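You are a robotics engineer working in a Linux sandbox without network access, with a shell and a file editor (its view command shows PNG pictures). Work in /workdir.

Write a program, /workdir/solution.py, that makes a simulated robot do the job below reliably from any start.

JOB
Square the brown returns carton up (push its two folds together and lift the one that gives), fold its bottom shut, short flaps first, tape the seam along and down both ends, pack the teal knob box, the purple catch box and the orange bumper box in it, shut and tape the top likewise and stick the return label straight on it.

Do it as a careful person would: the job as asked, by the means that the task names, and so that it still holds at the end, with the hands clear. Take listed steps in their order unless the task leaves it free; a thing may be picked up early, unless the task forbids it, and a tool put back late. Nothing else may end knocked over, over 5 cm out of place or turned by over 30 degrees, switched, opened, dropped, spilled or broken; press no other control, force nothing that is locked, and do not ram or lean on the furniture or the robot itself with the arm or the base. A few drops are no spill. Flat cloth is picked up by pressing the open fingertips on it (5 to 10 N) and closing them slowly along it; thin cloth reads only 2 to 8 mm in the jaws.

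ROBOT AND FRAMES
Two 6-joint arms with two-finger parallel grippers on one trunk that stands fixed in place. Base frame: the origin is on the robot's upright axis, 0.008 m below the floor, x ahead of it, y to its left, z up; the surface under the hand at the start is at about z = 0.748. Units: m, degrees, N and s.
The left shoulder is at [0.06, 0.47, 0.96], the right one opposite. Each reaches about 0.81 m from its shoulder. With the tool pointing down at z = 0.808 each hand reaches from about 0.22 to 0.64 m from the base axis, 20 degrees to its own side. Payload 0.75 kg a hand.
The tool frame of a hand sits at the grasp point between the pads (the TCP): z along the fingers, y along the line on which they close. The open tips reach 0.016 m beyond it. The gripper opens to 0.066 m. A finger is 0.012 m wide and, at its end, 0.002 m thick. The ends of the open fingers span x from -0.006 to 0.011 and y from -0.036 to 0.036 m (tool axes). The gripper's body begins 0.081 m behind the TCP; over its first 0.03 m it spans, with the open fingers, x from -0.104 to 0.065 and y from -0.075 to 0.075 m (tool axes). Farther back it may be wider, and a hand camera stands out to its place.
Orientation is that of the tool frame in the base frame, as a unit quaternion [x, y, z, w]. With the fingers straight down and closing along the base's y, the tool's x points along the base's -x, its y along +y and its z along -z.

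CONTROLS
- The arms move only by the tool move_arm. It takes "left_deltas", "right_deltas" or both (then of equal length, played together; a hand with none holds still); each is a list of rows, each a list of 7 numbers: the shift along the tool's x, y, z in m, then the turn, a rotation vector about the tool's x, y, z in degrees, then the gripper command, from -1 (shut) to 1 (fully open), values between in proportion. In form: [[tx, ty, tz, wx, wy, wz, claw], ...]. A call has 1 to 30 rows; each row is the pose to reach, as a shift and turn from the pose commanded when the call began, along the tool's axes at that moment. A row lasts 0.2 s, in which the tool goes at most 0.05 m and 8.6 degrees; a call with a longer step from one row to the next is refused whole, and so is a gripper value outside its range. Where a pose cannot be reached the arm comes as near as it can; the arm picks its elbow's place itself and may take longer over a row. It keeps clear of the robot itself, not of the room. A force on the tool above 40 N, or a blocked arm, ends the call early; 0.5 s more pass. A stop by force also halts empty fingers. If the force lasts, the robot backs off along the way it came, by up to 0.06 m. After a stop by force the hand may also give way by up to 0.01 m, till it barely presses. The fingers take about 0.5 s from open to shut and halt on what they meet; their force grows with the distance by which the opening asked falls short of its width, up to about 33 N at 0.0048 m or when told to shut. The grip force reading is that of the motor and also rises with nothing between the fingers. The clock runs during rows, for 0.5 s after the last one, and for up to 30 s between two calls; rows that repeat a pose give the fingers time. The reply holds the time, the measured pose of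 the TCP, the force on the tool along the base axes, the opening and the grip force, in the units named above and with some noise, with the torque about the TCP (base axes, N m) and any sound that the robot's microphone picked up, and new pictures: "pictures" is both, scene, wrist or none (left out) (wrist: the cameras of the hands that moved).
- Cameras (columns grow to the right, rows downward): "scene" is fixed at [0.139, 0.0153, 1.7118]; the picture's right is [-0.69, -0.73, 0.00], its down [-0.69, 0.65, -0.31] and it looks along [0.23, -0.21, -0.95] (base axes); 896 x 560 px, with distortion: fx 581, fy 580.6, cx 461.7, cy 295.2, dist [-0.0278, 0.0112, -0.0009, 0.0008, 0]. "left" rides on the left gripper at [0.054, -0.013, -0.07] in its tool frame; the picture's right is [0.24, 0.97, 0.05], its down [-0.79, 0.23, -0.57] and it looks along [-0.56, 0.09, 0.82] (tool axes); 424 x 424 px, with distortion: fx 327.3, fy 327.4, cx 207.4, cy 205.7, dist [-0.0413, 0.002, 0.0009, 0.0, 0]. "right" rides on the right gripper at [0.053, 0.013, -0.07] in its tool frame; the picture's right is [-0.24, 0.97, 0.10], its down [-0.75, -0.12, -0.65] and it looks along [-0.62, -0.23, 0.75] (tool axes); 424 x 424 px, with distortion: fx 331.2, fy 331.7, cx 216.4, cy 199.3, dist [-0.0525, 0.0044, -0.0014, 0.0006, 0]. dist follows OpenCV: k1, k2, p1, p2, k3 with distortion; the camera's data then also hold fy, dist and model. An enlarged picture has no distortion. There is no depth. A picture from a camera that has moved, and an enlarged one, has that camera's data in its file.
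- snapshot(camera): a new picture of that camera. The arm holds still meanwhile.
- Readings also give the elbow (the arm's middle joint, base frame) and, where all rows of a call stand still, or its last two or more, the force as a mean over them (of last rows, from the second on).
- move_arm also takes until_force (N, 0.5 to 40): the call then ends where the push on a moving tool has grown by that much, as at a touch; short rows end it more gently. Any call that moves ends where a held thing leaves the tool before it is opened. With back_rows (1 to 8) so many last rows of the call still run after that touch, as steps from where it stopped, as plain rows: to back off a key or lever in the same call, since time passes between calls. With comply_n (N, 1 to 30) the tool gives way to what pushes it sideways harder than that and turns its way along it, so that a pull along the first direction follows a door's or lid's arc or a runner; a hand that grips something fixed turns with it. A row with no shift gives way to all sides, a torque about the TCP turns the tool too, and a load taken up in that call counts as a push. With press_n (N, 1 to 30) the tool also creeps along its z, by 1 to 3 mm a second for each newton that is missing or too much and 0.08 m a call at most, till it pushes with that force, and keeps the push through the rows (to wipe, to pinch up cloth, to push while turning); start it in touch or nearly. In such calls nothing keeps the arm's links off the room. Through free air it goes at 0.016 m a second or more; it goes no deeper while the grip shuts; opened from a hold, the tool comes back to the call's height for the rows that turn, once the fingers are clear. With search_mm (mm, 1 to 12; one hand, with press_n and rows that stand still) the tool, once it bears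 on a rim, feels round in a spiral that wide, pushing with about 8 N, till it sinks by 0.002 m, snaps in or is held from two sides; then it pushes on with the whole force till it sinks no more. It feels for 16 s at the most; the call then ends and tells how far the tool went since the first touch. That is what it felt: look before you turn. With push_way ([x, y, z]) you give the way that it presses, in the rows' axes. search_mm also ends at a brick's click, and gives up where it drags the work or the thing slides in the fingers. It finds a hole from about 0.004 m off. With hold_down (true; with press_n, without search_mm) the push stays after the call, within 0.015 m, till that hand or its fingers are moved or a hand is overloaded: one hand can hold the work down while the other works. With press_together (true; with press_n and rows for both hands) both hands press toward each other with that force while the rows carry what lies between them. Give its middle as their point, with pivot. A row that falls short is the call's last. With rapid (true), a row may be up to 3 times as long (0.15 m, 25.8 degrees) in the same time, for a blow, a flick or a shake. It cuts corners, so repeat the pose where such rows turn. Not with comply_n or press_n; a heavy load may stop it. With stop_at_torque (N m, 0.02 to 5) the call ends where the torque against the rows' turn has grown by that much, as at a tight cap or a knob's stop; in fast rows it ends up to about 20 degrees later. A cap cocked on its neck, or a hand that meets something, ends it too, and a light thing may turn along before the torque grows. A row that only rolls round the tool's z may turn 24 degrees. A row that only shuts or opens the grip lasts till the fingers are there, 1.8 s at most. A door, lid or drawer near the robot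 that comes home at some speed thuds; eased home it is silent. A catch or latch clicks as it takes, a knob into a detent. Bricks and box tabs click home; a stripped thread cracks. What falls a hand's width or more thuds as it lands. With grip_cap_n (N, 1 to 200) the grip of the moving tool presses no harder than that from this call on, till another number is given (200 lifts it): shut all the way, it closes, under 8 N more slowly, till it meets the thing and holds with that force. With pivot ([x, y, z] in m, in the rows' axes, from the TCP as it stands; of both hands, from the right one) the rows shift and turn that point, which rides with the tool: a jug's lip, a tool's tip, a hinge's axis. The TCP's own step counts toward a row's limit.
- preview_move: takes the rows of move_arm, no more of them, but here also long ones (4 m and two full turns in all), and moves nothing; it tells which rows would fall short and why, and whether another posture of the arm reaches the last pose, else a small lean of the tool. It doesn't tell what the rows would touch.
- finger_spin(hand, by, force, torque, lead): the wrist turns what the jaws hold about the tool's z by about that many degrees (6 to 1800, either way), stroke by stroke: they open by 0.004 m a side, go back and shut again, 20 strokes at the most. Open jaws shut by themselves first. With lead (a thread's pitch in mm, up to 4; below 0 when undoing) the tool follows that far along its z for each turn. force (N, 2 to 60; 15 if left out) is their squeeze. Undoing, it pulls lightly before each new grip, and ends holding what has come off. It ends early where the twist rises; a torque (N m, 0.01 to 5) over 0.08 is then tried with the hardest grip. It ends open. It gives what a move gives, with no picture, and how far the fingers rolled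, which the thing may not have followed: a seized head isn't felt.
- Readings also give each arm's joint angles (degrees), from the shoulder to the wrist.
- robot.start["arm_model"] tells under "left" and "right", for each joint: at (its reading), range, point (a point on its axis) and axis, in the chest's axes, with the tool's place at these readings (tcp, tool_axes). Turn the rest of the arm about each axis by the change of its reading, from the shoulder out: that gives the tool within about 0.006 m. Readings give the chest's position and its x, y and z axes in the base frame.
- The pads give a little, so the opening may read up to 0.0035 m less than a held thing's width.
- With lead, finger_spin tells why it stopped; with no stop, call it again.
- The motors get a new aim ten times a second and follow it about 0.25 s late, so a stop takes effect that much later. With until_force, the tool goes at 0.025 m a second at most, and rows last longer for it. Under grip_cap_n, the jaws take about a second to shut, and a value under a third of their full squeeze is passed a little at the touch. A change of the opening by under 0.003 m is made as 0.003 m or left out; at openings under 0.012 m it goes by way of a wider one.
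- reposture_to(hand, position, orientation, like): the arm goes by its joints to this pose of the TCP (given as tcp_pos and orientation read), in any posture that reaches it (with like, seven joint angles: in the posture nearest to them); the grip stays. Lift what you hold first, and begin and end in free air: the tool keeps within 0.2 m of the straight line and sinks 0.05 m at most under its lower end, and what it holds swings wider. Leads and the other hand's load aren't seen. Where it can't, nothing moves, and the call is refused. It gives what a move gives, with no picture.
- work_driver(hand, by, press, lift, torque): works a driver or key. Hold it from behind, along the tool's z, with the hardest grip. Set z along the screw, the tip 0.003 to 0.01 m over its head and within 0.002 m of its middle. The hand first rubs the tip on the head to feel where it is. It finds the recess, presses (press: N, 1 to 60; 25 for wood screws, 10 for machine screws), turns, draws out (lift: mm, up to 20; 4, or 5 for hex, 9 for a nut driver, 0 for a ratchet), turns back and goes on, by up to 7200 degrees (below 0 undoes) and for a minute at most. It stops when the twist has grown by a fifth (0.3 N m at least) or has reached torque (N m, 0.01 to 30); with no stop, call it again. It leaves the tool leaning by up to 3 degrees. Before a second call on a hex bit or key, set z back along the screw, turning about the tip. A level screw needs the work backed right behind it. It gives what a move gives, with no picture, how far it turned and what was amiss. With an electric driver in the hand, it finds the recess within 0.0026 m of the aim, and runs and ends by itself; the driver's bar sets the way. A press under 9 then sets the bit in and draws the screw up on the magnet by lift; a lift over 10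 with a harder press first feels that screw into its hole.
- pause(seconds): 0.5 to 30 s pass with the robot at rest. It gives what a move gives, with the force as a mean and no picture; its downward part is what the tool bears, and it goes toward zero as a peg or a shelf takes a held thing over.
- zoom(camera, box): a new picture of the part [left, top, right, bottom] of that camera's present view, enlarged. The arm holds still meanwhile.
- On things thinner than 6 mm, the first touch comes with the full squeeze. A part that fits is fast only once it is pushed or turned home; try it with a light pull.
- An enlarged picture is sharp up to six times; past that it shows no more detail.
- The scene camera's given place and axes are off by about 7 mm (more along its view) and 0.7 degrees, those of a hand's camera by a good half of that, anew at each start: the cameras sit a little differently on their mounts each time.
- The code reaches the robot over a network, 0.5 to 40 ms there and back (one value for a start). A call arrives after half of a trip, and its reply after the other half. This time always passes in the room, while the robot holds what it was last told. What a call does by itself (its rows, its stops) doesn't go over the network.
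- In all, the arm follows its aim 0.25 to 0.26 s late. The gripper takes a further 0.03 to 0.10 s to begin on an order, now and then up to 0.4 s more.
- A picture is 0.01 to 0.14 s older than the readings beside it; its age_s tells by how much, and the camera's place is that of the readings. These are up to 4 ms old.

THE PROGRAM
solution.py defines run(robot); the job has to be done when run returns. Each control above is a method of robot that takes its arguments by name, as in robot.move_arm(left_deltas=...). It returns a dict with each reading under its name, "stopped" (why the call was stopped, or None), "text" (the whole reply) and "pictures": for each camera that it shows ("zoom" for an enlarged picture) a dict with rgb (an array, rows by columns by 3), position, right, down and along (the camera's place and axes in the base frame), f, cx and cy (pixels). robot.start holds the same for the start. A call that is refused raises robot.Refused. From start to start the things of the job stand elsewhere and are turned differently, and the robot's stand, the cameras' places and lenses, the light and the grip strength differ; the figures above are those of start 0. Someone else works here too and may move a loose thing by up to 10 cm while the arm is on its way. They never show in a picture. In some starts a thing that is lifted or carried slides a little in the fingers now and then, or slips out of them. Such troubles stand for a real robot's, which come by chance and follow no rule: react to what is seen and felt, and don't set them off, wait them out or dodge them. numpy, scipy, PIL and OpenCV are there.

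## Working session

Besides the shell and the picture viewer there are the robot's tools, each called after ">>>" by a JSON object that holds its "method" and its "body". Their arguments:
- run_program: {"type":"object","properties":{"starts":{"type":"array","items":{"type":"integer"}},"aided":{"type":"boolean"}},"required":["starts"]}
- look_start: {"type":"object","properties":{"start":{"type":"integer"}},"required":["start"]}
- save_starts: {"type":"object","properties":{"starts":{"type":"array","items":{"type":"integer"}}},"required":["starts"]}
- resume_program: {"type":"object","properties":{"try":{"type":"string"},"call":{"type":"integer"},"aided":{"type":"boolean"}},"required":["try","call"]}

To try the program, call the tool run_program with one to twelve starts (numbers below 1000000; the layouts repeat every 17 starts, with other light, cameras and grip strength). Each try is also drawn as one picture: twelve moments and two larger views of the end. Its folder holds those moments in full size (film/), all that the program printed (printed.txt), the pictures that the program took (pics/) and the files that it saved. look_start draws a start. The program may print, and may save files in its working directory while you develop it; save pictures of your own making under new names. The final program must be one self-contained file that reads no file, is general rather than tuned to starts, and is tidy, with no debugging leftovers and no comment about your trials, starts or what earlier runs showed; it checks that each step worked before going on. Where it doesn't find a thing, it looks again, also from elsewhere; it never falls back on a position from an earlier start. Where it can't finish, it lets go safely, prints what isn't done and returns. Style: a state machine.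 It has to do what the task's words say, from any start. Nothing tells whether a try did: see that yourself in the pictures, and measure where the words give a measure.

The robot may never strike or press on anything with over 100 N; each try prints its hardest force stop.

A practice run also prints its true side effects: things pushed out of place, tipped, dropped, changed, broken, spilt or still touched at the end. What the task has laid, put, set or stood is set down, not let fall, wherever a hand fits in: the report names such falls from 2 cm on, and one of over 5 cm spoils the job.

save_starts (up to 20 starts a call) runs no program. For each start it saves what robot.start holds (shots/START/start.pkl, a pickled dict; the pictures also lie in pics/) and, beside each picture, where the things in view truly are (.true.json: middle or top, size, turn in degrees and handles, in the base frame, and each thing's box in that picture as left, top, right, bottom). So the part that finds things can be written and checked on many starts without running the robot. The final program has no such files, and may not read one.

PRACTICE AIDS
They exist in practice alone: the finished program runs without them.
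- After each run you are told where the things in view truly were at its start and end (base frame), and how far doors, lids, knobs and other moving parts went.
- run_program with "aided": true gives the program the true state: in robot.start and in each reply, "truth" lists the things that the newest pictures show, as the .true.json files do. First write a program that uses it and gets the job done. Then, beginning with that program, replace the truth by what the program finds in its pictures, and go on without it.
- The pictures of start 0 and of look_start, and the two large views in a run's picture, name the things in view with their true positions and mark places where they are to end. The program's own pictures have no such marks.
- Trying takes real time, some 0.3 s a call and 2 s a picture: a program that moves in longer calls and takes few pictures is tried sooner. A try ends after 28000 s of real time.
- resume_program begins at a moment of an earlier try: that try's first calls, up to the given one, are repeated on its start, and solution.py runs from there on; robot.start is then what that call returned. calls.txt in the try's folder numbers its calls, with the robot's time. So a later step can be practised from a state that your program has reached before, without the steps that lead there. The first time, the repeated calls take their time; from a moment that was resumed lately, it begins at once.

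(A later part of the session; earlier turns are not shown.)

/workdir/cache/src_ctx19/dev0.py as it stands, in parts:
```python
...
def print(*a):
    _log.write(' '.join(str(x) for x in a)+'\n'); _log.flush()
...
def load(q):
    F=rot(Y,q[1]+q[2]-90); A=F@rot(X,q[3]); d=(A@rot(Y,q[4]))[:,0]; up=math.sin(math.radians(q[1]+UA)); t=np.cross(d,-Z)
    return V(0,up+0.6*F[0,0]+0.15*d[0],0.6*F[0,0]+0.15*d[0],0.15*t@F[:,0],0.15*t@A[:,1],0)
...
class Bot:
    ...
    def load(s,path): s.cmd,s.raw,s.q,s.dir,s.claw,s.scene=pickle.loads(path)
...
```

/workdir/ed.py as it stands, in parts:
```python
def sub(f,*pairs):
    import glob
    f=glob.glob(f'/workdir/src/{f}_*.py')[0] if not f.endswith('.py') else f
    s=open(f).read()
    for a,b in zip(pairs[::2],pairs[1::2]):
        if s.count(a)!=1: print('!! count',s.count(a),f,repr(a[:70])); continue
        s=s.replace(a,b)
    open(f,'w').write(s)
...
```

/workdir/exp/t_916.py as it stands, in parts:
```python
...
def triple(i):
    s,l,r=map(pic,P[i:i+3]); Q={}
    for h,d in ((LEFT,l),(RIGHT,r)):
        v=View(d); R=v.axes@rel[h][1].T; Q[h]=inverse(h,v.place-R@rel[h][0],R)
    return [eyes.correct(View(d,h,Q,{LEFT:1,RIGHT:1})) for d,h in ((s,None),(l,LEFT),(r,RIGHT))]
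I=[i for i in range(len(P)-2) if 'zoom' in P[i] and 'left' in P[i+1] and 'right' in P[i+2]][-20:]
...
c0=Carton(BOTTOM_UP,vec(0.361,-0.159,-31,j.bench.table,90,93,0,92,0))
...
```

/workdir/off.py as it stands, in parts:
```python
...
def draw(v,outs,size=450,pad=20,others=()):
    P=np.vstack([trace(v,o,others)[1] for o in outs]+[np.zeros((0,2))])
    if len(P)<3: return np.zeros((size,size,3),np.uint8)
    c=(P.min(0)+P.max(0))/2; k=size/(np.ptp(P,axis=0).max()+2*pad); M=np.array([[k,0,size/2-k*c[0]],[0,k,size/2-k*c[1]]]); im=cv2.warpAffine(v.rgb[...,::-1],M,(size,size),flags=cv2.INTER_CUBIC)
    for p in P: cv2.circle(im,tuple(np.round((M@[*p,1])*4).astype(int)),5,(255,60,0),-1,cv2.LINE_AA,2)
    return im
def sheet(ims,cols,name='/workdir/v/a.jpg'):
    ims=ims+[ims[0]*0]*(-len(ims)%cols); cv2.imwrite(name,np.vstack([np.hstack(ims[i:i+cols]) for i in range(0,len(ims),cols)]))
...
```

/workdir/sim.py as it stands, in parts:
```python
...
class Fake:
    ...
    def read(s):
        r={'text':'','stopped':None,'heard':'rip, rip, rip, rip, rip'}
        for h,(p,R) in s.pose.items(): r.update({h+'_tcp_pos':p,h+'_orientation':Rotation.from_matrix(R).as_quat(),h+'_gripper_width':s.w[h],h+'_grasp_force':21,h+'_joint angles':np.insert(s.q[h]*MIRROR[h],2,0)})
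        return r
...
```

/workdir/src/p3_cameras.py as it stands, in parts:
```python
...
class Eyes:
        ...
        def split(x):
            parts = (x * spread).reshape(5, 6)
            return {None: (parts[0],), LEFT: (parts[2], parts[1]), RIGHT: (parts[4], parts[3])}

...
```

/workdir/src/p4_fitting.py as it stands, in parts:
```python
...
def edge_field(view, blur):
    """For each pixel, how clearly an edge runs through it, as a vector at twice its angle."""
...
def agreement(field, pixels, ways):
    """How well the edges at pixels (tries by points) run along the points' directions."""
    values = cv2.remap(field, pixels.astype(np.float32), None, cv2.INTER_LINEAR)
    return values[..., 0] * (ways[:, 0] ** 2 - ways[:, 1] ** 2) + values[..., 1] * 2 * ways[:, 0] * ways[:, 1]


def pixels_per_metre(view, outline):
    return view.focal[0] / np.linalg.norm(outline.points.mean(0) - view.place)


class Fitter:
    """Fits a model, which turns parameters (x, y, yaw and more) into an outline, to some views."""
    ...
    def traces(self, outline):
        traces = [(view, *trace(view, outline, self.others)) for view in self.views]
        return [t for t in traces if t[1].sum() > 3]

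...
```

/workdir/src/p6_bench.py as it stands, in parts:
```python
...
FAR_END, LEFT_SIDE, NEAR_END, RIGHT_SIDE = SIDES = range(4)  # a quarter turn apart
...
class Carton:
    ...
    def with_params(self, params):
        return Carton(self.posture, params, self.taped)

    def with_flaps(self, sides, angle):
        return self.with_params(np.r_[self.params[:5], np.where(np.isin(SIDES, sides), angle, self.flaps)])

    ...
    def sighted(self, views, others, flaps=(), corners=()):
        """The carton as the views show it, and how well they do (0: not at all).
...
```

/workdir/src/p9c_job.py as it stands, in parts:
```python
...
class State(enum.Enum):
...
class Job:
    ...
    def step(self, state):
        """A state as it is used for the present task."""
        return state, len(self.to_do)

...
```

```bash
cd /workdir; ls -la /tmp/sw0.pkl; cat /tmp/bash_jobs.1000/bf68c7915caa/rc; tail -3 /tmp/bash_jobs.1000/bf68c7915caa/stdout /tmp/bash_jobs.1000/bf68c7915caa/stderr; cat exp/t_sweep.py; python3 ed.py sighted search crease_short
```

```text
# collects, for each recorded look with truth, the sweep profiles of every upper flap
import sys
part,n=int(sys.argv[1]),int(sys.argv[2])
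exec(open('/workdir/exp/t_916.py').read().split("if __name__")[0])
A=np.arange(-12,115,3); leeway=vec(0.01,0.01,4,0,3,3,3,3,3)
def profiles(c,V,others,side):
    f=Fitter(lambda p:c.with_params(p).outline,V,others); out=np.zeros((len(A),3,7))
    for k,a in enumerate(A):
        o=c.with_flaps([side],a).outline
        for view,seen,px,ways in f.traces(o):
            sc=pixels_per_metre(view,o); ag=agreement(edge_field(view,0.002*sc),px[None],ways)[0]
            d2=((px[:,None]-px)**2).sum(2); row=[sc,ag.sum(),len(ag)]
            for r in (0.002,0.004): w=1/np.exp(-d2/(r*sc)**2).sum(1); row+=[w@ag,w.sum()]
            out[k,V.index(view)]=row
    return out
R=[]
for i in I[2:][part::n]:
    V=triple(i); c,s=c0.sighted(V,others); R.append(('916',2,99,True,profiles(c,V,others,2)))
for fn in sorted(glob.glob('runs/09[2-9]_*/look_*_carton.pkl')+glob.glob('runs/1[01]*/look_*_carton.pkl'))[part::n]:
    D,extra=pickle.load(open(fn,'rb'))
    if extra['posture']==LYING or extra['taped'] or 'flaps' not in extra['loose']: continue
    V,T,extra=load(fn); oth=[Slab(*o) for o in extra['others']]
    F=[t for k,t in T.items() if k.endswith('flap') and 'now' in t and ('top' in k)==(extra['posture']==UPRIGHT)]
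    if not F: continue
    c,s=Carton(extra['posture'],extra['thing']).sighted(V,oth)
    for side in SIDES:
        h,ax=c.hinge(side); near=[t for t in F if np.linalg.norm(h+ax@turn(1,-t['now'])@vec(0,0,FLAP/2)-t['centre'])<0.015]
        if near and (side in extra['loose']['flaps'] or near[0]['now']<83): R.append((fn,side,near[0]['now'],side in extra['loose']['flaps'],profiles(c,V,oth,side)))
pickle.dump(R,open(f'/tmp/sw{part}.pkl','wb'))
    def sighted(self, views, others, flaps=(), corners=()):
        """The carton as the views show it, and how well they do (0: not at all).

        The flaps named may be at any angle, and its corner angle any of those given.
        """
        fitter = Fitter(lambda params: self.with_params(params).outline, views, others)
        leeway = vec(0.01, 0.01, 4, 0, 3, *[3 * (self.posture != LYING and not self.taped)] * 4)

        def swept(params, index, values):
            return fitter.search([np.r_[params[:index], value, params[index + 1:]] for value in values], blur=0.002)[0]

        def settled(params):
            for side in flaps:
                params = swept(params, 5 + side, range(-12, 115, 3))
            return fitter.refine(params, leeway)

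        starts = [np.r_[self.params[:4], corner, self.flaps] for corner in corners or [self.corner]]
        fit = settled(fitter.locate(starts, leeway, 0.024, (-3, 0, 3)) if corners
                      else fitter.refine(self.params, leeway))
        for radius, turns, step in ((0.01, (-3, 0, 3), 0.003), (0.03, (-8, -4, 0, 4, 8), 0.005),
                                    (0.14, range(-36, 37, 4), 0.008)):
            squared = [np.r_[fit[:4], 90, fit[5:]]] * bool(abs(fit[4] - 90) > 5)
            afresh = starts[::2] * bool(corners and fitter.support(fit) < LEAST_SUPPORT)
            other = fitter.locate([fit, *squared, *afresh], leeway, radius, turns, step, 2)
            if fitter.support(other) > fitter.support(fit) + fitter.doubt(other):
                fit = settled(other)
        LOG("carton", fit, fitter.support(fit))
        return self.with_params(fit), fitter.support(fit) * (fitter.support(fit) > LEAST_SUPPORT)

    def search(self, variants, shifts=np.zeros((1, 3)), blur=0.003, count=1):
        """The best few among variants of the parameters, each tried at all the level shifts."""
        scores = np.zeros((len(variants), len(shifts)))
        for score, params in zip(scores, variants):
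            outline = self.model(params)
            for view, seen, _, ways in self.traces(outline):
                scale = pixels_per_metre(view, outline)
                thin = slice(None, None, 1 + len(ways) * len(shifts) // 100000)
                pixels = view.project(outline.points[seen][thin] + shifts[:, None])
                weight = len(ways) * scale ** 0.5
                score += weight * agreement(edge_field(view, blur * scale), pixels, ways[thin]).mean(1)
        best = []
        for flat in np.argsort(-scores, axis=None)[:3000]:
            variant, shift = divmod(flat, len(shifts))
            params = np.r_[variants[variant][:2] + shifts[shift, :2], variants[variant][2:]]
            if all(np.linalg.norm((params - other)[:3] / (0.015, 0.015, 10)) > 1 for other in best):
                best.append(params)
                if len(best) == count:
                    break
        return best

    def crease_short(self):
        enough = CREASED[self.flaps[0]] - 2 * self.setbacks[self.step(State.CREASE_SHORT)]
        require(crease_flap(self.bench, self.flaps[0]) >= enough, "a short flap has sprung back")
        self.flaps.pop(0)
        return State.SET_IN_PLACE
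ls: cannot access '/tmp/sw0.pkl': No such file or directory
cat: /tmp/bash_jobs.1000/bf68c7915caa/rc: No such file or directory
tail: option used in invalid context -- 3
```

```bash
cd /workdir; cat /tmp/bash_jobs.1000/bf68c7915caa/stderr | tail -n 3; ps aux | grep t_sweep | head; ls runs/09[2-9]_*/look_*_carton.pkl runs/1[01]*/look_*_carton.pkl | wc -l; cat exp/t_916.py; python3 ed.py crease_flap; cat src/p4*.py
```

```text
agent    16185  0.0  0.0   4320  2672 ?        S    08:26   0:00 grep t_sweep
3003
exec(open('/workdir/sim.py').read())
import json
from PIL import Image
j=state('runs/120_start916/state_028.pkl'); eyes=j.bench.eyes
SV,_,_=load('runs/120_start916/look_028_survey.pkl')
rel={}
for v in SV:
    if v.hand: p,R=forward(v.hand,v.read_joints[v.hand]); rel[v.hand]=((v.stated[0]-p)@R,R.T@v.stated[1])
def pic(f):
    d=json.load(open(f[:-3]+'json')); d['rgb']=np.array(Image.open(f).convert('RGB')); return d
P=sorted(glob.glob('runs/119_start916/pics/*.png'))
def triple(i):
    s,l,r=map(pic,P[i:i+3]); Q={}
    for h,d in ((LEFT,l),(RIGHT,r)):
        v=View(d); R=v.axes@rel[h][1].T; Q[h]=inverse(h,v.place-R@rel[h][0],R)
    return [eyes.correct(View(d,h,Q,{LEFT:1,RIGHT:1})) for d,h in ((s,None),(l,LEFT),(r,RIGHT))]
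I=[i for i in range(len(P)-2) if 'zoom' in P[i] and 'left' in P[i+1] and 'right' in P[i+2]][-20:]
others=j.bench.others(FLAT,TEAL)
c0=Carton(BOTTOM_UP,vec(0.361,-0.159,-31,j.bench.table,90,93,0,92,0))
if __name__=='__main__':
  for i in I:
    V=triple(i); c,s=c0.sighted(V,others,flaps=[NEAR_END])
    f=Fitter(lambda p:c.with_params(p).outline,V,others)
    print(P[i][-12:],c.params,round(s,3),[round(f.support(f.refine(c.with_flaps([2],a).params,vec(0.01,0.01,4,0,3,3,3,3,3))),3) for a in (45,99)])
  sheet([draw(v,[k.outline],500,others=others) for k in (c,c.with_flaps([2],100)) for v in V],3)
def crease_flap(bench, side):
    """Creases a folded short flap; returns the angle at which it then rests."""
    mover = bench.mover
    path = bench.approach(CARTON, lambda: {RIGHT: easiest(
        (crease_path(bench.things[CARTON], side, lean) for lean in (0.2, 0.35)),
        lambda path: mover.ease(RIGHT, path, [CARTON]))[0]})[RIGHT]
    mover.go(0.05, 0, right=path[:-1])
    LOG("  crease", mover.error(RIGHT))
    if mover.error(RIGHT)[2] < 0.012:  # else the flap has met a box
        mover.go(0.05, 0, right=path[-1:])
    with contextlib.suppress(Setback):  # the robot takes the flap's giving way for a lost hold
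        mover.grip(RIGHT, -0.35, 4)
    mover.wait(1.5)
    TRACE(mover, bench, True, path[0].place)
    mover.grip(RIGHT, path[-2].claw, 1)
    mover.go(0.05, right=path[-2::-1])
    bench.note(CARTON, bench.things[CARTON].with_flaps([side], 92))
    return bench.look(CARTON, step_back=True, flaps=[side]).flaps[side]

# ---------------------------------------------------------------- fitting outlines to pictures

# Points along a thing's edges, the edges' directions there, and the slabs that may hide them.
Outline = namedtuple("Outline", "points tangents slabs")


@functools.cache
def cube_edges(counts):
    rows = [(np.roll(((2 * i + 1) / count - 1, a, b), axis), np.roll(X, axis))
            for axis, count in enumerate(counts) for i in range(count) for a in (-1, 1) for b in (-1, 1)]
    return tuple(map(np.array, zip(*rows)))


def slab_outline(slab, counts):
    """A slab's edges, with `counts` points on each one that runs along its three axes."""
    points, tangents = cube_edges(counts)
    return Outline(slab.centre + points * slab.half @ slab.axes.T, tangents @ slab.axes.T, [slab])


def line_outline(start, end, count):
    points = start + np.outer((np.arange(count) + 0.5) / count, end - start)
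    return Outline(points, np.tile(unit(end - start), (count, 1)), [])


def sheet_outline(slab, counts):
    """The four edges of a thin slab's upper face."""
    corners = [slab.centre + slab.axes @ (slab.half * (a, b, 1)) for a, b in ((1, 1), (-1, 1), (-1, -1), (1, -1))]
    return assemble([line_outline(corners[i - 1], corners[i], counts[1 - i % 2]) for i in range(4)] + [solid(slab)])


def solid(slab):
    return Outline(np.zeros((0, 3)), np.zeros((0, 3)), [slab])


def ring_outline(centre, radius, count):
    spokes = turn(2, np.arange(count) * 360 / count)
    return Outline(centre + radius * spokes[..., 0], spokes[..., 1], [])


def placed(slab, origin, axes):
    return Slab(origin + axes @ slab.centre, axes @ slab.axes, slab.half)


def assemble(parts, origin=np.zeros(3), axes=np.eye(3)):
    """Joins outlines that are given in a thing's own frame and sets them in the base frame."""
    points, tangents, slabs = zip(*parts)
    return Outline(origin + np.vstack(points) @ axes.T, np.vstack(tangents) @ axes.T,
                   [placed(slab, origin, axes) for slab in itertools.chain(*slabs)])


def edge_field(view, blur):
    """For each pixel, how clearly an edge runs through it, as a vector at twice its angle."""
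    blur = round(blur)
    if blur and blur not in view.fields:
        view.fields[blur] = cv2.GaussianBlur(edge_field(view, 0), None, blur)
    elif blur not in view.fields:
        tone = cv2.GaussianBlur(np.log(view.rgb.astype(np.float32) + 25), None, 0.8)
        tone = tone @ np.float32([(0.33, 1.1, -0.8), (0.34, 0, 1.6), (0.33, -1.1, -0.8)])
        tone[..., 1:] = cv2.GaussianBlur(tone[..., 1:], None, 0.8)
        dx, dy = (cv2.Sobel(tone, -1, *order, scale=1 / 8) for order in ((1, 0), (0, 1)))
        xx, yy, xy = (cv2.GaussianBlur(v.sum(2), None, 0.5) for v in (dx * dx, dy * dy, dx * dy))
        around = cv2.dilate(xx + yy, np.ones((5, 5))) + 4 * np.quantile(xx + yy, 0.4) + 2e-4
        view.fields[0] = np.dstack([yy - xx, -2 * xy]) / around[..., None].astype(np.float32)
    return view.fields[blur]


def trace(view, outline, others):
    """The part of an outline that a view shows: which points, their pixels and their directions there."""
    end_on = abs((unit(outline.points - view.place) * outline.tangents).sum(1)) > 0.95
    seen = view.sees(outline.points, [*outline.slabs, *others]) & ~end_on
    pixels = view.project(outline.points[seen])
    return seen, pixels, unit(view.project(outline.points[seen] + 0.001 * outline.tangents[seen]) - pixels + 1e-9)


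def agreement(field, pixels, ways):
    """How well the edges at pixels (tries by points) run along the points' directions."""
    values = cv2.remap(field, pixels.astype(np.float32), None, cv2.INTER_LINEAR)
    return values[..., 0] * (ways[:, 0] ** 2 - ways[:, 1] ** 2) + values[..., 1] * 2 * ways[:, 0] * ways[:, 1]


def pixels_per_metre(view, outline):
    return view.focal[0] / np.linalg.norm(outline.points.mean(0) - view.place)


class Fitter:
    """Fits a model, which turns parameters (x, y, yaw and more) into an outline, to some views."""

    def __init__(self, model, views, others=()):
        self.model, self.views, self.others = model, views, others

    def traces(self, outline):
        traces = [(view, *trace(view, outline, self.others)) for view in self.views]
        return [t for t in traces if t[1].sum() > 3]

    def support(self, params):
        """The mean agreement of the visible edge points, lowered where few are visible."""
        outline = self.model(params)
        scores = [agreement(edge_field(view, 0), pixels[None], ways)[0]
                  for view, _, pixels, ways in self.traces(outline)]
        return sum(map(np.sum, scores)) / (sum(map(len, scores)) + 0.05 * len(outline.points))

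    def doubt(self, params):
        """How much more support another fit may get by chance."""
        return 0.6 / math.sqrt(1 + sum(seen.sum() for _, seen, _, _ in self.traces(self.model(params))))

    def search(self, variants, shifts=np.zeros((1, 3)), blur=0.003, count=1):
        """The best few among variants of the parameters, each tried at all the level shifts."""
        scores = np.zeros((len(variants), len(shifts)))
        for score, params in zip(scores, variants):
            outline = self.model(params)
            for view, seen, _, ways in self.traces(outline):
                scale = pixels_per_metre(view, outline)
                thin = slice(None, None, 1 + len(ways) * len(shifts) // 100000)
                pixels = view.project(outline.points[seen][thin] + shifts[:, None])
                weight = len(ways) * scale ** 0.5
                score += weight * agreement(edge_field(view, blur * scale), pixels, ways[thin]).mean(1)
        best = []
        for flat in np.argsort(-scores, axis=None)[:3000]:
            variant, shift = divmod(flat, len(shifts))
            params = np.r_[variants[variant][:2] + shifts[shift, :2], variants[variant][2:]]
            if all(np.linalg.norm((params - other)[:3] / (0.015, 0.015, 10)) > 1 for other in best):
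                best.append(params)
                if len(best) == count:
                    break
        return best

    def refine(self, params, leeway, reaches=(0.004, 0.003, 0.002, 0.0015, 0.001, 0.001)):
        """Draws the outline onto the nearest edges; `leeway` is how far each parameter may be off."""
        free = np.diag(leeway)[leeway > 0]
        change = np.zeros(len(free))
        for reach in reaches:
            outline = self.model(params + change @ free)
            nudged = np.array([self.model(params + change @ free + 0.01 * step).points for step in free])
            stiffness, pull = np.eye(len(free)), -change
            for view, seen, pixels, ways in self.traces(outline):
                normals = ways[:, ::-1] * (-1, 1)
                width = max(reach * pixels_per_metre(view, outline), 1.2)
                offsets = np.linspace(-2.5, 2.5, 31)[:, None]
                profile = agreement(edge_field(view, 0), pixels + width * offsets[..., None] * normals, ways)
                weights = np.maximum(profile, 0) ** 3 * np.exp(-offsets ** 2 / 2)
                total = weights.sum(0) + 1e-6
                clarity = weights.max(0) / (weights.max(0) + 0.05) / 3
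                rates = ((view.project(nudged[:, seen]) - pixels) * normals).sum(2) / (0.01 * width)
                stiffness += rates * clarity @ rates.T
                pull = pull + rates * clarity @ (1.4 * (weights * offsets).sum(0) / total)
            change += np.linalg.solve(stiffness, pull)
        return params + change @ free

    def locate(self, guesses, leeway, radius, turns=(0,), step=0.004, count=1):
        """The best fit within a radius of some guesses, tried at the given changes of yaw."""
        span = math.ceil(radius / step) * step
        shifts = level_grid((-span, -span), (span + 1e-6,) * 2, 0, step).reshape(-1, 3)
        variants = [guess + by * np.eye(len(guess))[2] for guess in guesses for by in turns]
        return max((self.refine(start, leeway) for start in self.search(variants, shifts, 0.4 * step, count)),
                   key=self.support)
```

```bash
cd /workdir; cat src/p9c*.py
```

```text
# ---------------------------------------------------------------- the job

MOST_SETBACKS = 9  # in one state before the job is given up
MOST_VISITS = 25  # to one state for one task
MOST_MOVES = 9  # of the carton toward one spot
SQUARING, BOTTOM, TURNING, TOP = "squaring up", "taping the bottom shut", "turning over", "taping the top shut"
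WORDING = {LABEL: f"sticking the {LABEL} on straight", **{name: f"packing the {name}" for name in BOXES}}


class State(enum.Enum):
    SURVEY = enum.auto()
    MAKE_ROOM = enum.auto()
    OPEN_UP = enum.auto()
    OVERFOLD = enum.auto()
    CHECK_SQUARE = enum.auto()
    SET_IN_PLACE = enum.auto()
    SPREAD_LONG = enum.auto()
    FOLD_SHORT = enum.auto()
    CREASE_SHORT = enum.auto()
    FOLD_LONG = enum.auto()
    TAKE_GUN = enum.auto()
    TAPE = enum.auto()
    RETURN_GUN = enum.auto()
    CHECK_TAPE = enum.auto()
    TURN_OVER = enum.auto()
    PACK = enum.auto()
    TAKE_LABEL = enum.auto()
    STICK_LABEL = enum.auto()
    RUB_LABEL = enum.auto()
    RECOVER = enum.auto()
    WITHDRAW = enum.auto()
    DONE = enum.auto()


class Job:
    """The state machine. Each state has a method of its name that returns the next state.

    A state that finds that its step has not worked raises Setback; it is then begun anew by way of RECOVER.
    """

    def __init__(self, robot):
        self.mover = Mover(robot)
        self.bench = Bench(self.mover)
        self.to_do = [SQUARING, BOTTOM, TURNING, *BOXES, TOP, LABEL]
        self.flaps, self.taping = SHORT_FLAPS + LONG_FLAPS, Taping()  # still to be folded and taped on this side
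        self.spot, self.moves = None, 0  # where the carton is to stand for the next task; its moves toward there
        self.gun_home = self.gun_left_at = None
        self.interrupted = State.SURVEY
        self.visits, self.setbacks = Counter(), Counter()

    @property
    def carton(self):
        return self.bench.things[CARTON]

    def step(self, state):
        """A state as it is used for the present task."""
        return state, len(self.to_do)

    def in_place(self):
        """Whether the carton stands where the next task can be done."""
        if self.carton.posture != self.spot.posture:
            return False
        enough = min(0.35, 0.45 - 0.08 * self.moves)
        return alike(self.carton.params, self.spot.params, 0.8) or self.to_do[0] != TURNING and min(
            standing_ease(self.bench, self.carton), work_ease(self.mover, self.carton)) > enough

    def next_work(self):
        """The state that goes on with the carton once it stands in place."""
        if self.to_do[0] not in (BOTTOM, TOP):
            return State.TURN_OVER if self.to_do[0] == TURNING else State.PACK
        if not self.flaps:
            return State.TAKE_GUN
        if self.flaps[0] in LONG_FLAPS:
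            return State.FOLD_LONG
        if self.carton.flaps[self.flaps[0]] >= HALF_FOLDED:
            return State.CREASE_SHORT
        caught = self.setbacks[self.step(State.FOLD_SHORT)] > self.visits[self.step(State.SPREAD_LONG)]
        return State.SPREAD_LONG if caught and max(self.carton.flaps[LONG_FLAPS]) > 0.5 else State.FOLD_SHORT

    def holds(self, name):
        return any(arm.cargo.name == name for arm in self.mover.arms.values())

    def to_put_back(self, name):
        """Whether a thing is held that is to go back to its place; as a last resort it is set down where it is."""
        return self.holds(name) and self.setbacks[self.step(State.WITHDRAW)] < 3

    def advance(self, state):
        """Carries out a state and returns the next one."""
        self.visits[self.step(state)] += state not in (State.RECOVER, State.WITHDRAW)
        try:
            require(self.visits[self.step(state)] <= MOST_VISITS, "the work does not get on")
            return getattr(self, state.name.lower())()
        except Exception as trouble:  # whatever it is, the hands are to let go safely
            return self.set_back(state, trouble)

    def set_back(self, state, trouble):
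        """Counts a setback; after too many in one step, the job is wound up."""
        print(f"Setback in {state.name}: {trouble}")
        if state is not State.RECOVER:
            self.interrupted = state
        self.setbacks[self.step(self.interrupted)] += 1
        if self.setbacks[self.step(self.interrupted)] > MOST_SETBACKS:
            if self.interrupted is State.WITHDRAW:
                return State.DONE
            self.interrupted = State.WITHDRAW
        return State.RECOVER

    def survey(self):
        for hand in HANDS:
            self.mover.anchor(hand)
        self.bench.survey(self.setbacks[self.step(State.SURVEY)])
        self.gun_home = self.gun_left_at = self.bench.things[GUN].params
        LOG("edge", self.bench.edge)
        return State.MAKE_ROOM

    def make_room(self):
        bench = self.bench
        goal = place_to_open(bench)
        LOG("drag", (goal - bench.things[FLAT].params)[:2])
        clear_boxes(bench, opening_room(self.mover, goal))
        if np.linalg.norm(goal - bench.things[FLAT].params) > 0.01:
            drag_flat(bench, goal)
        return State.OPEN_UP

    def open_up(self):
        pop_open(self.bench, (0, -0.0012, 0.0006)[self.setbacks[self.step(State.OPEN_UP)] % 3])
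        return State.OVERFOLD

    def overfold(self):
        bend_creases_on(self.bench)
        return State.CHECK_SQUARE

    def check_square(self):
        if abs(self.carton.corner - 90) > 12:
            return State.OPEN_UP
        self.to_do.remove(SQUARING)
        return State.SET_IN_PLACE

    def set_in_place(self):
        bench, carton, task = self.bench, self.carton, self.to_do[0]
        if self.spot is None:
            posture = BOTTOM_UP if task == BOTTOM else UPRIGHT
            self.spot = turning_spot(bench, carton) if task == TURNING else work_spot(bench, posture)
            self.moves = 0
        if self.in_place():
            return self.next_work()
        self.moves += 1
        require(self.moves <= MOST_MOVES, "the carton does not come to stand where it should")
        if task in (BOTTOM, TEAL) and not better_slid(self.mover, carton, self.spot):
            stand = next_stand(bench, self.spot)
            make_way(bench, stand, self.spot)
            carry_by_flap(bench, stand)
        else:
            room = sliding_room(carton, self.spot) + turning_room(self.spot) * (task == TURNING)
            clear_boxes(bench, room, [name for name in BOXES if name in self.to_do])
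            slide(bench, self.spot)
        return State.SET_IN_PLACE

    def spread_long(self):
        spread_flaps(self.bench)
        return State.SET_IN_PLACE

    def fold_short(self):
        fold_flap(self.bench, self.flaps[0], self.setbacks[self.step(State.FOLD_SHORT)])
        return State.SET_IN_PLACE

    def crease_short(self):
        enough = CREASED[self.flaps[0]] - 2 * self.setbacks[self.step(State.CREASE_SHORT)]
        require(crease_flap(self.bench, self.flaps[0]) >= enough, "a short flap has sprung back")
        self.flaps.pop(0)
        return State.SET_IN_PLACE

    def fold_long(self):
        fold_flap(self.bench, self.flaps[0], self.setbacks[self.step(State.FOLD_LONG)])
        self.flaps.pop(0)
        return State.SET_IN_PLACE

    def take_gun(self):
        if not self.holds(GUN):
            grip_gun(self.bench)
            found = self.bench.things[GUN].params
            if self.gun_left_at is not None and not alike(found, self.gun_left_at):
                self.gun_home = found  # someone else has given it a new place
            self.gun_left_at = None
            lift_gun(self.bench)
        return State.TAPE if self.taping.to_do else State.RETURN_GUN

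    def tape(self):
        if not self.holds(GUN):
            return State.TAKE_GUN
        if self.in_place():
            tape_seam(self.bench, self.taping)
        return State.RETURN_GUN

    def return_gun(self):
        if self.holds(GUN):
            lay_gun(self.bench, self.gun_home)
        found = self.bench.look(GUN, [RIGHT]).params
        if not alike(found, self.gun_home, 1.8):
            return State.TAKE_GUN
        self.gun_left_at = found
        return State.CHECK_TAPE

    def check_tape(self):
        if self.taping.to_do:
            return State.SET_IN_PLACE
        self.taping.to_do = missing_strokes(self.bench, self.taping, self.setbacks[self.step(State.CHECK_TAPE)])
        require(not self.taping.to_do, "some tape is missing")
        self.flaps, self.taping, self.spot = SHORT_FLAPS + LONG_FLAPS, Taping(), None
        return State.SET_IN_PLACE if self.to_do.pop(0) == BOTTOM else State.TAKE_LABEL

    def turn_over(self):
        if self.in_place():
            clear_boxes(self.bench, turning_room(self.carton))
            turn_over(self.bench)
        if self.carton.posture == UPRIGHT:
            self.to_do.remove(TURNING)
            self.spot = None
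        return State.SET_IN_PLACE

    def pack(self):
        pack_box(self.bench, self.bench.things[self.to_do[0]])
        self.to_do.pop(0)
        return State.PACK if self.to_do[0] in BOXES else State.FOLD_SHORT

    def take_label(self):
        take_label(self.bench)
        return State.STICK_LABEL

    def stick_label(self):
        if not self.holds(LABEL):
            return State.TAKE_LABEL
        stick_label(self.bench)
        return State.RUB_LABEL

    def rub_label(self):
        if abs(rub_label(self.bench)) < 5:
            self.to_do.remove(LABEL)
        return State.WITHDRAW

    def recover(self):
        carried = {hand: arm.cargo.name for hand, arm in self.mover.arms.items() if arm.cargo.name in BOXES}
        self.bench.free_hands()
        for hand, name in carried.items():
            if self.to_put_back(name):
                put_box_back(self.bench, hand)
            with contextlib.suppress(Setback):  # it may have fallen into the carton
                self.bench.look(name, step_back=True)
        if self.interrupted is not State.WITHDRAW:
            self.bench.find_carton()
        if self.interrupted in (State.OPEN_UP, State.OVERFOLD):
            return State.CHECK_SQUARE if CARTON in self.bench.things else State.MAKE_ROOM
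        if self.interrupted in (State.SPREAD_LONG, State.FOLD_SHORT, State.CREASE_SHORT, State.FOLD_LONG, State.PACK):
            return State.SET_IN_PLACE
        return self.interrupted

    def withdraw(self):
        if self.to_put_back(GUN):
            lay_gun(self.bench, self.gun_home)
        for hand, arm in self.mover.arms.items():
            if arm.cargo is not EMPTY:
                self.mover.let_down([hand])
                self.bench.free_hands()
        self.bench.park()
        return State.DONE
```

```bash
cd /workdir; cat > exp/t_sweep2.py <<'E'
import pickle,numpy as np
R=pickle.load(open('/tmp/sw0.pkl','rb')); A=np.arange(-12,115,3)
print(len(R), sum(r[3] for r in R), sum(r[0]=='916' for r in R))
D=np.array([r[4] for r in R]); T=np.array([r[2] for r in R]); L=np.array([r[3] for r in R]); N=np.array([r[0]=='916' for r in R]); S=np.array([r[1] for r in R])
for col,name in ((1,'plain'),(3,'r2'),(5,'r4')):
  for pw in (0,0.5,1):
    for bias in (0,0.05,0.1,0.15,0.2):
        sc=((D[...,col]-bias*D[...,col+1])*np.maximum(D[...,0],1)**pw).sum(2)
        e=abs(A[sc.argmax(1)]-T)
        print(name,pw,bias,'916 bad',(e[N]>12).sum(),'loose bad',(e[L&~N]>12).sum(),'other bad',(e[~L]>12).sum(),'>25:',(e[L&~N]>25).sum(),(e[~L]>25).sum(),'med',np.round(np.mean(e[e<12]),2))
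E
python3 exp/t_sweep2.py
```

```text
1969 669 18
plain 0 0 916 bad 15 loose bad 1 other bad 2 >25: 0 0 med 1.27
plain 0 0.05 916 bad 14 loose bad 1 other bad 2 >25: 0 0 med 1.26
plain 0 0.1 916 bad 13 loose bad 3 other bad 3 >25: 3 0 med 1.24
plain 0 0.15 916 bad 8 loose bad 4 other bad 4 >25: 4 0 med 1.23
plain 0 0.2 916 bad 8 loose bad 10 other bad 12 >25: 9 9 med 1.24
plain 0.5 0 916 bad 18 loose bad 1 other bad 1 >25: 0 0 med 1.25
plain 0.5 0.05 916 bad 18 loose bad 0 other bad 1 >25: 0 0 med 1.24
plain 0.5 0.1 916 bad 16 loose bad 1 other bad 1 >25: 1 0 med 1.23
plain 0.5 0.15 916 bad 13 loose bad 4 other bad 2 >25: 4 0 med 1.21
plain 0.5 0.2 916 bad 8 loose bad 6 other bad 11 >25: 6 9 med 1.21
plain 1 0 916 bad 18 loose bad 5 other bad 1 >25: 3 0 med 1.24
plain 1 0.05 916 bad 18 loose bad 1 other bad 1 >25: 0 0 med 1.24
plain 1 0.1 916 bad 17 loose bad 0 other bad 1 >25: 0 0 med 1.24
plain 1 0.15 916 bad 14 loose bad 3 other bad 1 >25: 3 0 med 1.21
plain 1 0.2 916 bad 10 loose bad 5 other bad 11 >25: 5 9 med 1.21
r2 0 0 916 bad 5 loose bad 3 other bad 6 >25: 1 1 med 1.21
r2 0 0.05 916 bad 5 loose bad 3 other bad 5 >25: 1 0 med 1.22
r2 0 0.1 916 bad 5 loose bad 4 other bad 7 >25: 2 1 med 1.21
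r2 0 0.15 916 bad 6 loose bad 6 other bad 12 >25: 5 6 med 1.2
r2 0 0.2 916 bad 5 loose bad 10 other bad 20 >25: 9 14 med 1.2
r2 0.5 0 916 bad 10 loose bad 3 other bad 6 >25: 1 1 med 1.19
r2 0.5 0.05 916 bad 7 loose bad 3 other bad 5 >25: 1 0 med 1.2
r2 0.5 0.1 916 bad 6 loose bad 4 other bad 6 >25: 2 1 med 1.2
r2 0.5 0.15 916 bad 7 loose bad 6 other bad 7 >25: 5 2 med 1.18
r2 0.5 0.2 916 bad 6 loose bad 9 other bad 18 >25: 8 12 med 1.19
r2 1 0 916 bad 11 loose bad 2 other bad 5 >25: 0 0 med 1.18
r2 1 0.05 916 bad 11 loose bad 3 other bad 5 >25: 1 0 med 1.18
r2 1 0.1 916 bad 10 loose bad 3 other bad 5 >25: 1 0 med 1.18
r2 1 0.15 916 bad 9 loose bad 6 other bad 7 >25: 5 2 med 1.17
r2 1 0.2 916 bad 9 loose bad 9 other bad 15 >25: 8 10 med 1.19
r4 0 0 916 bad 2 loose bad 2 other bad 4 >25: 0 0 med 1.25
r4 0 0.05 916 bad 3 loose bad 2 other bad 4 >25: 0 0 med 1.24
r4 0 0.1 916 bad 3 loose bad 3 other bad 4 >25: 1 0 med 1.23
r4 0 0.15 916 bad 5 loose bad 5 other bad 10 >25: 3 6 med 1.24
r4 0 0.2 916 bad 8 loose bad 7 other bad 15 >25: 5 11 med 1.23
r4 0.5 0 916 bad 2 loose bad 2 other bad 4 >25: 0 0 med 1.23
r4 0.5 0.05 916 bad 3 loose bad 2 other bad 4 >25: 0 0 med 1.23
r4 0.5 0.1 916 bad 3 loose bad 3 other bad 4 >25: 1 0 med 1.22
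r4 0.5 0.15 916 bad 5 loose bad 4 other bad 8 >25: 2 4 med 1.22
r4 0.5 0.2 916 bad 8 loose bad 6 other bad 14 >25: 4 10 med 1.21
r4 1 0 916 bad 3 loose bad 2 other bad 4 >25: 0 0 med 1.22
r4 1 0.05 916 bad 4 loose bad 2 other bad 4 >25: 0 0 med 1.21
r4 1 0.1 916 bad 5 loose bad 3 other bad 3 >25: 1 0 med 1.2
r4 1 0.15 916 bad 7 loose bad 4 other bad 6 >25: 2 3 med 1.21
r4 1 0.2 916 bad 8 loose bad 6 other bad 12 >25: 4 10 med 1.21
```

```bash
cd /workdir; cat >> exp/t_sweep2.py <<'E'
print()
for col in (1,5):
    sc=(D[...,col]*np.maximum(D[...,0],1)**0.5).sum(2); est=A[sc.argmax(1)]; e=abs(est-T)
    for i in np.flatnonzero(e>9):
        if col==5 or not N[i]: print(col,R[i][0],S[i],round(T[i]),est[i],L[i])
E
python3 exp/t_sweep2.py | tail -n +46
```

```text
r4 1 0.2 916 bad 8 loose bad 6 other bad 12 >25: 4 10 med 1.21

1 runs/092_start234/look_565_carton.pkl 2 95 84 True
1 runs/092_start242/look_199_carton.pkl 2 93 81 True
1 runs/093_start303/look_175_carton.pkl 2 93 75 True
1 runs/094_start301/look_603_carton.pkl 3 46 69 False
1 runs/100_start604/look_553_carton.pkl 3 46 57 False
5 916 2 99 45 True
5 916 2 99 45 True
5 runs/092_start220/look_587_carton.pkl 3 46 63 False
5 runs/094_start301/look_603_carton.pkl 3 46 69 False
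5 runs/094_start315/look_608_carton.pkl 3 46 69 False
5 runs/100_start604/look_537_carton.pkl 3 46 63 True
5 runs/100_start604/look_553_carton.pkl 3 46 60 False
5 runs/100_start608/look_668_carton.pkl 3 46 60 True
5 runs/101_start626/look_579_carton.pkl 2 50 60 True
```

```bash
cd /workdir; grep -n "\.flaps\b" src/p6*.py src/p7*.py src/p8*.py src/p9_*.py src/p9b*.py; cat >> exp/t_sweep2.py <<'E'
print()
for k in (0.05,0.1,0.2,0.3,0.5):
    sc=((k*D[...,1]+D[...,5])*np.maximum(D[...,0],1)**0.5).sum(2); est=A[sc.argmax(1)]; e=abs(est-T)
    print(k,(e[N]>12).sum(),(e[L&~N]>9).sum(),(e[~L]>9).sum())
E
python3 exp/t_sweep2.py | tail -n 5
```

```text
src/p6_bench.py:20:        self.yaw, self.corner, self.flaps = params[2], params[4], params[5:]
src/p6_bench.py:33:        return self.with_params(np.r_[self.params[:5], np.where(np.isin(SIDES, sides), angle, self.flaps)])
src/p6_bench.py:68:            flap, bent = vec(BOARD / 2, length - BOARD * short, FLAP / 2), axes @ turn(1, -self.flaps[side])
src/p6_bench.py:88:        return {"flaps": np.flatnonzero(self.flaps < FOLDED)}
src/p6_bench.py:106:        starts = [np.r_[self.params[:4], corner, self.flaps] for corner in corners or [self.corner]]
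src/p7_carton.py:248:    sides = [LEFT_SIDE] if carton.posture == LYING else [side for side in LONG_FLAPS if carton.flaps[side] < UNFOLDED]
src/p7_carton.py:299:    bench.rivals = [goal.with_params(np.r_[goal.params[:5], bench.things[CARTON].flaps])]
src/p7_carton.py:387:    if min(carton.flaps[LONG_FLAPS]) >= UNFOLDED:
src/p7_carton.py:389:    braced = carton.posture == UPRIGHT or max(carton.flaps) > FOLDED
src/p7_carton.py:468:    out, start = axes[:, 0], min(carton.flaps[side], 60)
src/p7_carton.py:507:                    for angle, gap, force in ((carton.flaps[side], 0.019, 0), (-17, 0.006, 3.5)))
src/p7_carton.py:519:    helpers = [LEFT] * bool(side == LONG_FLAPS[0] and bench.things[CARTON].flaps[NEAR_END] < LEVEL)
src/p7_carton.py:530:    require(mover.error(RIGHT)[2] > -0.007 or bench.things[CARTON].flaps[side] > 5,
src/p7_carton.py:543:    require(bench.look(CARTON, step_back=True, flaps=[side]).flaps[side] >= HALF_FOLDED, "a flap has sprung back")
src/p7_carton.py:573:    return bench.look(CARTON, step_back=True, flaps=[side]).flaps[side]
0.05 3 3 4
0.1 3 3 4
0.2 5 3 4
0.3 6 2 4
0.5 12 2 4
```

```bash
cd /workdir; cat > _e.py <<'E'
from ed import *
sub('p4','''    def search(self, variants, shifts=np.zeros((1, 3)), blur=0.003, count=1):
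''','''    def evidence(self, params):
        """How much of the pictures' edges a fit explains; edges that fall together in a picture count once."""
        outline, total = self.model(params), 0
        for view, _, pixels, ways in self.traces(outline):
            scale = pixels_per_metre(view, outline)
            crowding = np.exp(-((pixels[:, None] - pixels) ** 2).sum(2) / (0.004 * scale) ** 2).sum(1)
            total += agreement(edge_field(view, 0.002 * scale), pixels[None], ways)[0] @ (scale ** 0.5 / crowding)
        return total

    def search(self, variants, shifts, blur, count):
''')
sub('p6','''            return fitter.search([np.r_[params[:index], value, params[index + 1:]] for value in values], blur=0.002)[0]
''','''            return max((np.r_[params[:index], value, params[index + 1:]] for value in values), key=fitter.evidence)
''')
sub('p9c','''CREASED[self.flaps[0]] - 2 * self.setbacks[self.step(State.CREASE_SHORT)]
''','''CREASED[self.flaps[0]] - 2 * self.setbacks[self.step(State.CREASE_SHORT)] ** 2
''')
E
./B NONE; grep -n "\.search(\|swept(" src/*.py; python3 exp/t_916.py
```

```text
built
src/p2_motion.py:241:            if short := re.search(r"out of reach.*?row (\d+)", self.reading["text"]):
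src/p4_fitting.py:163:        return max((self.refine(start, leeway) for start in self.search(variants, shifts, 0.4 * step, count)),
src/p6_bench.py:98:        def swept(params, index, values):
src/p6_bench.py:103:                params = swept(params, 5 + side, range(-12, 115, 3))
src/p9_tape.py:79:    swung, = fitter.search([vec(0, 0, swing, 0) for swing in range(-24, 13)], blur=0.002)
167_zoom.png [  0.364  -0.162 -34.5     0.73   89.74   94.622  -0.227  89.716   3.119] 0.362 [np.float64(0.368), np.float64(0.357)]
178_zoom.png [  0.364  -0.162 -34.513   0.73   89.836  94.511  -0.194  89.481   2.256] 0.361 [np.float64(0.369), np.float64(0.359)]
193_zoom.png [  0.359  -0.156 -31.751   0.73   90.52   94.461  -0.269  96.498   1.466] 0.368 [np.float64(0.382), np.float64(0.366)]
204_zoom.png [  0.359  -0.156 -31.77    0.73   90.414  94.22    0.059  96.824   0.486] 0.373 [np.float64(0.378), np.float64(0.372)]
219_zoom.png [  0.357  -0.149 -29.626   0.73   90.501  94.351   0.157  97.543   0.726] 0.373 [np.float64(0.389), np.float64(0.372)]
230_zoom.png [  0.357  -0.15  -29.604   0.73   90.554  93.749   0.192  97.55    0.784] 0.383 [np.float64(0.39), np.float64(0.383)]
245_zoom.png [  0.352  -0.143 -26.274   0.73   89.877  94.534  -0.062  98.769   1.786] 0.363 [np.float64(0.373), np.float64(0.366)]
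255_zoom.png [  0.352  -0.143 -26.264   0.73   90.05   94.064   0.27   98.125   0.518] 0.374 [np.float64(0.373), np.float64(0.374)]
270_zoom.png [  0.35   -0.137 -23.046   0.73   89.819  95.07    0.084  44.005   0.308] 0.366 [np.float64(0.367), np.float64(0.373)]
281_zoom.png [  0.35   -0.137 -22.97    0.73   89.744  93.897   0.25   96.888   0.624] 0.373 [np.float64(0.377), np.float64(0.374)]
296_zoom.png [  0.345  -0.131 -19.891   0.73   89.522  94.997  -1.124  44.345   0.495] 0.364 [np.float64(0.361), np.float64(0.358)]
306_zoom.png [  0.345  -0.131 -19.637   0.73   89.405  93.795  -0.849  97.477   0.279] 0.358 [np.float64(0.359), np.float64(0.357)]
321_zoom.png [  0.342  -0.125 -17.249   0.73   89.887  94.751  -1.057  44.537   0.744] 0.352 [np.float64(0.352), np.float64(0.345)]
332_zoom.png [  0.342  -0.124 -17.196   0.73   90.134  93.707  -0.631  98.535   0.122] 0.358 [np.float64(0.357), np.float64(0.357)]
346_zoom.png [  0.336  -0.12  -14.46    0.73   89.782  94.461  -0.385  45.805   0.721] 0.351 [np.float64(0.352), np.float64(0.35)]
357_zoom.png [  0.336  -0.12  -14.391   0.73   89.887  93.577  -0.366  98.311   0.445] 0.359 [np.float64(0.359), np.float64(0.362)]
372_zoom.png [  0.332  -0.115 -12.183   0.73   90.336  94.422  -0.012  46.675   0.408] 0.36 [np.float64(0.36), np.float64(0.36)]
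382_zoom.png [  0.331  -0.115 -11.946   0.73   90.181  93.605   0.098  98.388   0.24 ] 0.377 [np.float64(0.38), np.float64(0.377)]
397_zoom.png [  0.362  -0.17  -34.946   0.73   89.688  93.864  -0.245  98.598   2.9  ] 0.37 [np.float64(0.379), np.float64(0.37)]
411_zoom.png [  0.361  -0.164 -32.365   0.73   90.101  94.082  -0.389  99.943   0.629] 0.378 [np.float64(0.385), np.float64(0.379)]
```

```bash
cd /workdir; cat > _e.py <<'E'
from ed import *
sub('p4','''    def search(self, variants, shifts, blur, count):
''','''    def search(self, variants, shifts=np.zeros((1, 3)), blur=0.003, count=1):
''')
E
./B NONE; cat > exp/t_916b.py <<'E'
exec(open('/workdir/exp/t_916.py').read().split("if __name__")[0])
out=[]
for i in (I[0],I[8]):
    V=triple(i); c,s=c0.sighted(V,others,flaps=[NEAR_END])
    f=Fitter(lambda p:c.with_params(p).outline,V,others)
    print([(a,round(f.evidence(c.with_flaps([2],a).params))) for a in range(36,112,3)])
    out+=[draw(v,[c.outline],500,others=others) for v in V]
sheet(out,3)
E
python3 exp/t_916b.py; grep -n "def sheet" -A8 sim.py; cat runs/119_start916/printed.txt | head -20
```

```text
built
[(36, 3646), (39, 3653), (42, 3670), (45, 3703), (48, 3747), (51, 3754), (54, 3735), (57, 3705), (60, 3676), (63, 3658), (66, 3627), (69, 3627), (72, 3651), (75, 3655), (78, 3664), (81, 3690), (84, 3719), (87, 3781), (90, 3803), (93, 3761), (96, 3704), (99, 3665), (102, 3640), (105, 3614), (108, 3603), (111, 3594)]
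[(36, 3891), (39, 3923), (42, 3971), (45, 3974), (48, 3936), (51, 3896), (54, 3876), (57, 3869), (60, 3858), (63, 3847), (66, 3837), (69, 3834), (72, 3830), (75, 3827), (78, 3824), (81, 3821), (84, 3821), (87, 3818), (90, 3828), (93, 3870), (96, 3927), (99, 3911), (102, 3835), (105, 3775), (108, 3743), (111, 3722)]
Setback in CREASE_SHORT: a short flap has sprung back
Setback in CREASE_SHORT: a short flap has sprung back
Setback in CREASE_SHORT: a short flap has sprung back
Setback in CREASE_SHORT: a short flap has sprung back
Setback in CREASE_SHORT: a short flap has sprung back
Setback in CREASE_SHORT: a short flap has sprung back
Setback in CREASE_SHORT: a short flap has sprung back
Setback in CREASE_SHORT: a short flap has sprung back
Setback in CREASE_SHORT: a short flap has sprung back
Setback in CREASE_SHORT: a short flap has sprung back
Not done: taping the bottom shut, turning over, packing the teal knob box, packing the purple catch box, packing the orange bumper box, taping the top shut, sticking the return label on straight
```

```bash
cd /workdir; grep -rn "def sheet" -A8 *.py | head -14; ls -t v | head -3
```

```text
off.py:25:def sheet(ims,cols,name='/workdir/v/a.jpg'):
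off.py-26-    ims=ims+[ims[0]*0]*(-len(ims)%cols); cv2.imwrite(name,np.vstack([np.hstack(ims[i:i+cols]) for i in range(0,len(ims),cols)]))
off.py-27-def best_views(V,o,n): return sorted(V,key=lambda v:-v.sees(o.points).mean()**2*pixels_per_metre(v,o))[:n]
off.py-28-def SPOT(*a): pass
--
solution.py:854:def sheet_outline(slab, counts):
solution.py-855-    """The four edges of a thin slab's upper face."""
solution.py-856-    corners = [slab.centre + slab.axes @ (slab.half * (a, b, 1)) for a, b in ((1, 1), (-1, 1), (-1, -1), (1, -1))]
solution.py-857-    return assemble([line_outline(corners[i - 1], corners[i], counts[1 - i % 2]) for i in range(4)] + [solid(slab)])
solution.py-858-
solution.py-859-
solution.py-860-def solid(slab):
solution.py-861-    return Outline(np.zeros((0, 3)), np.zeros((0, 3)), [slab])
solution.py-862-
a.jpg
ends2.jpg
ends1.jpg
```

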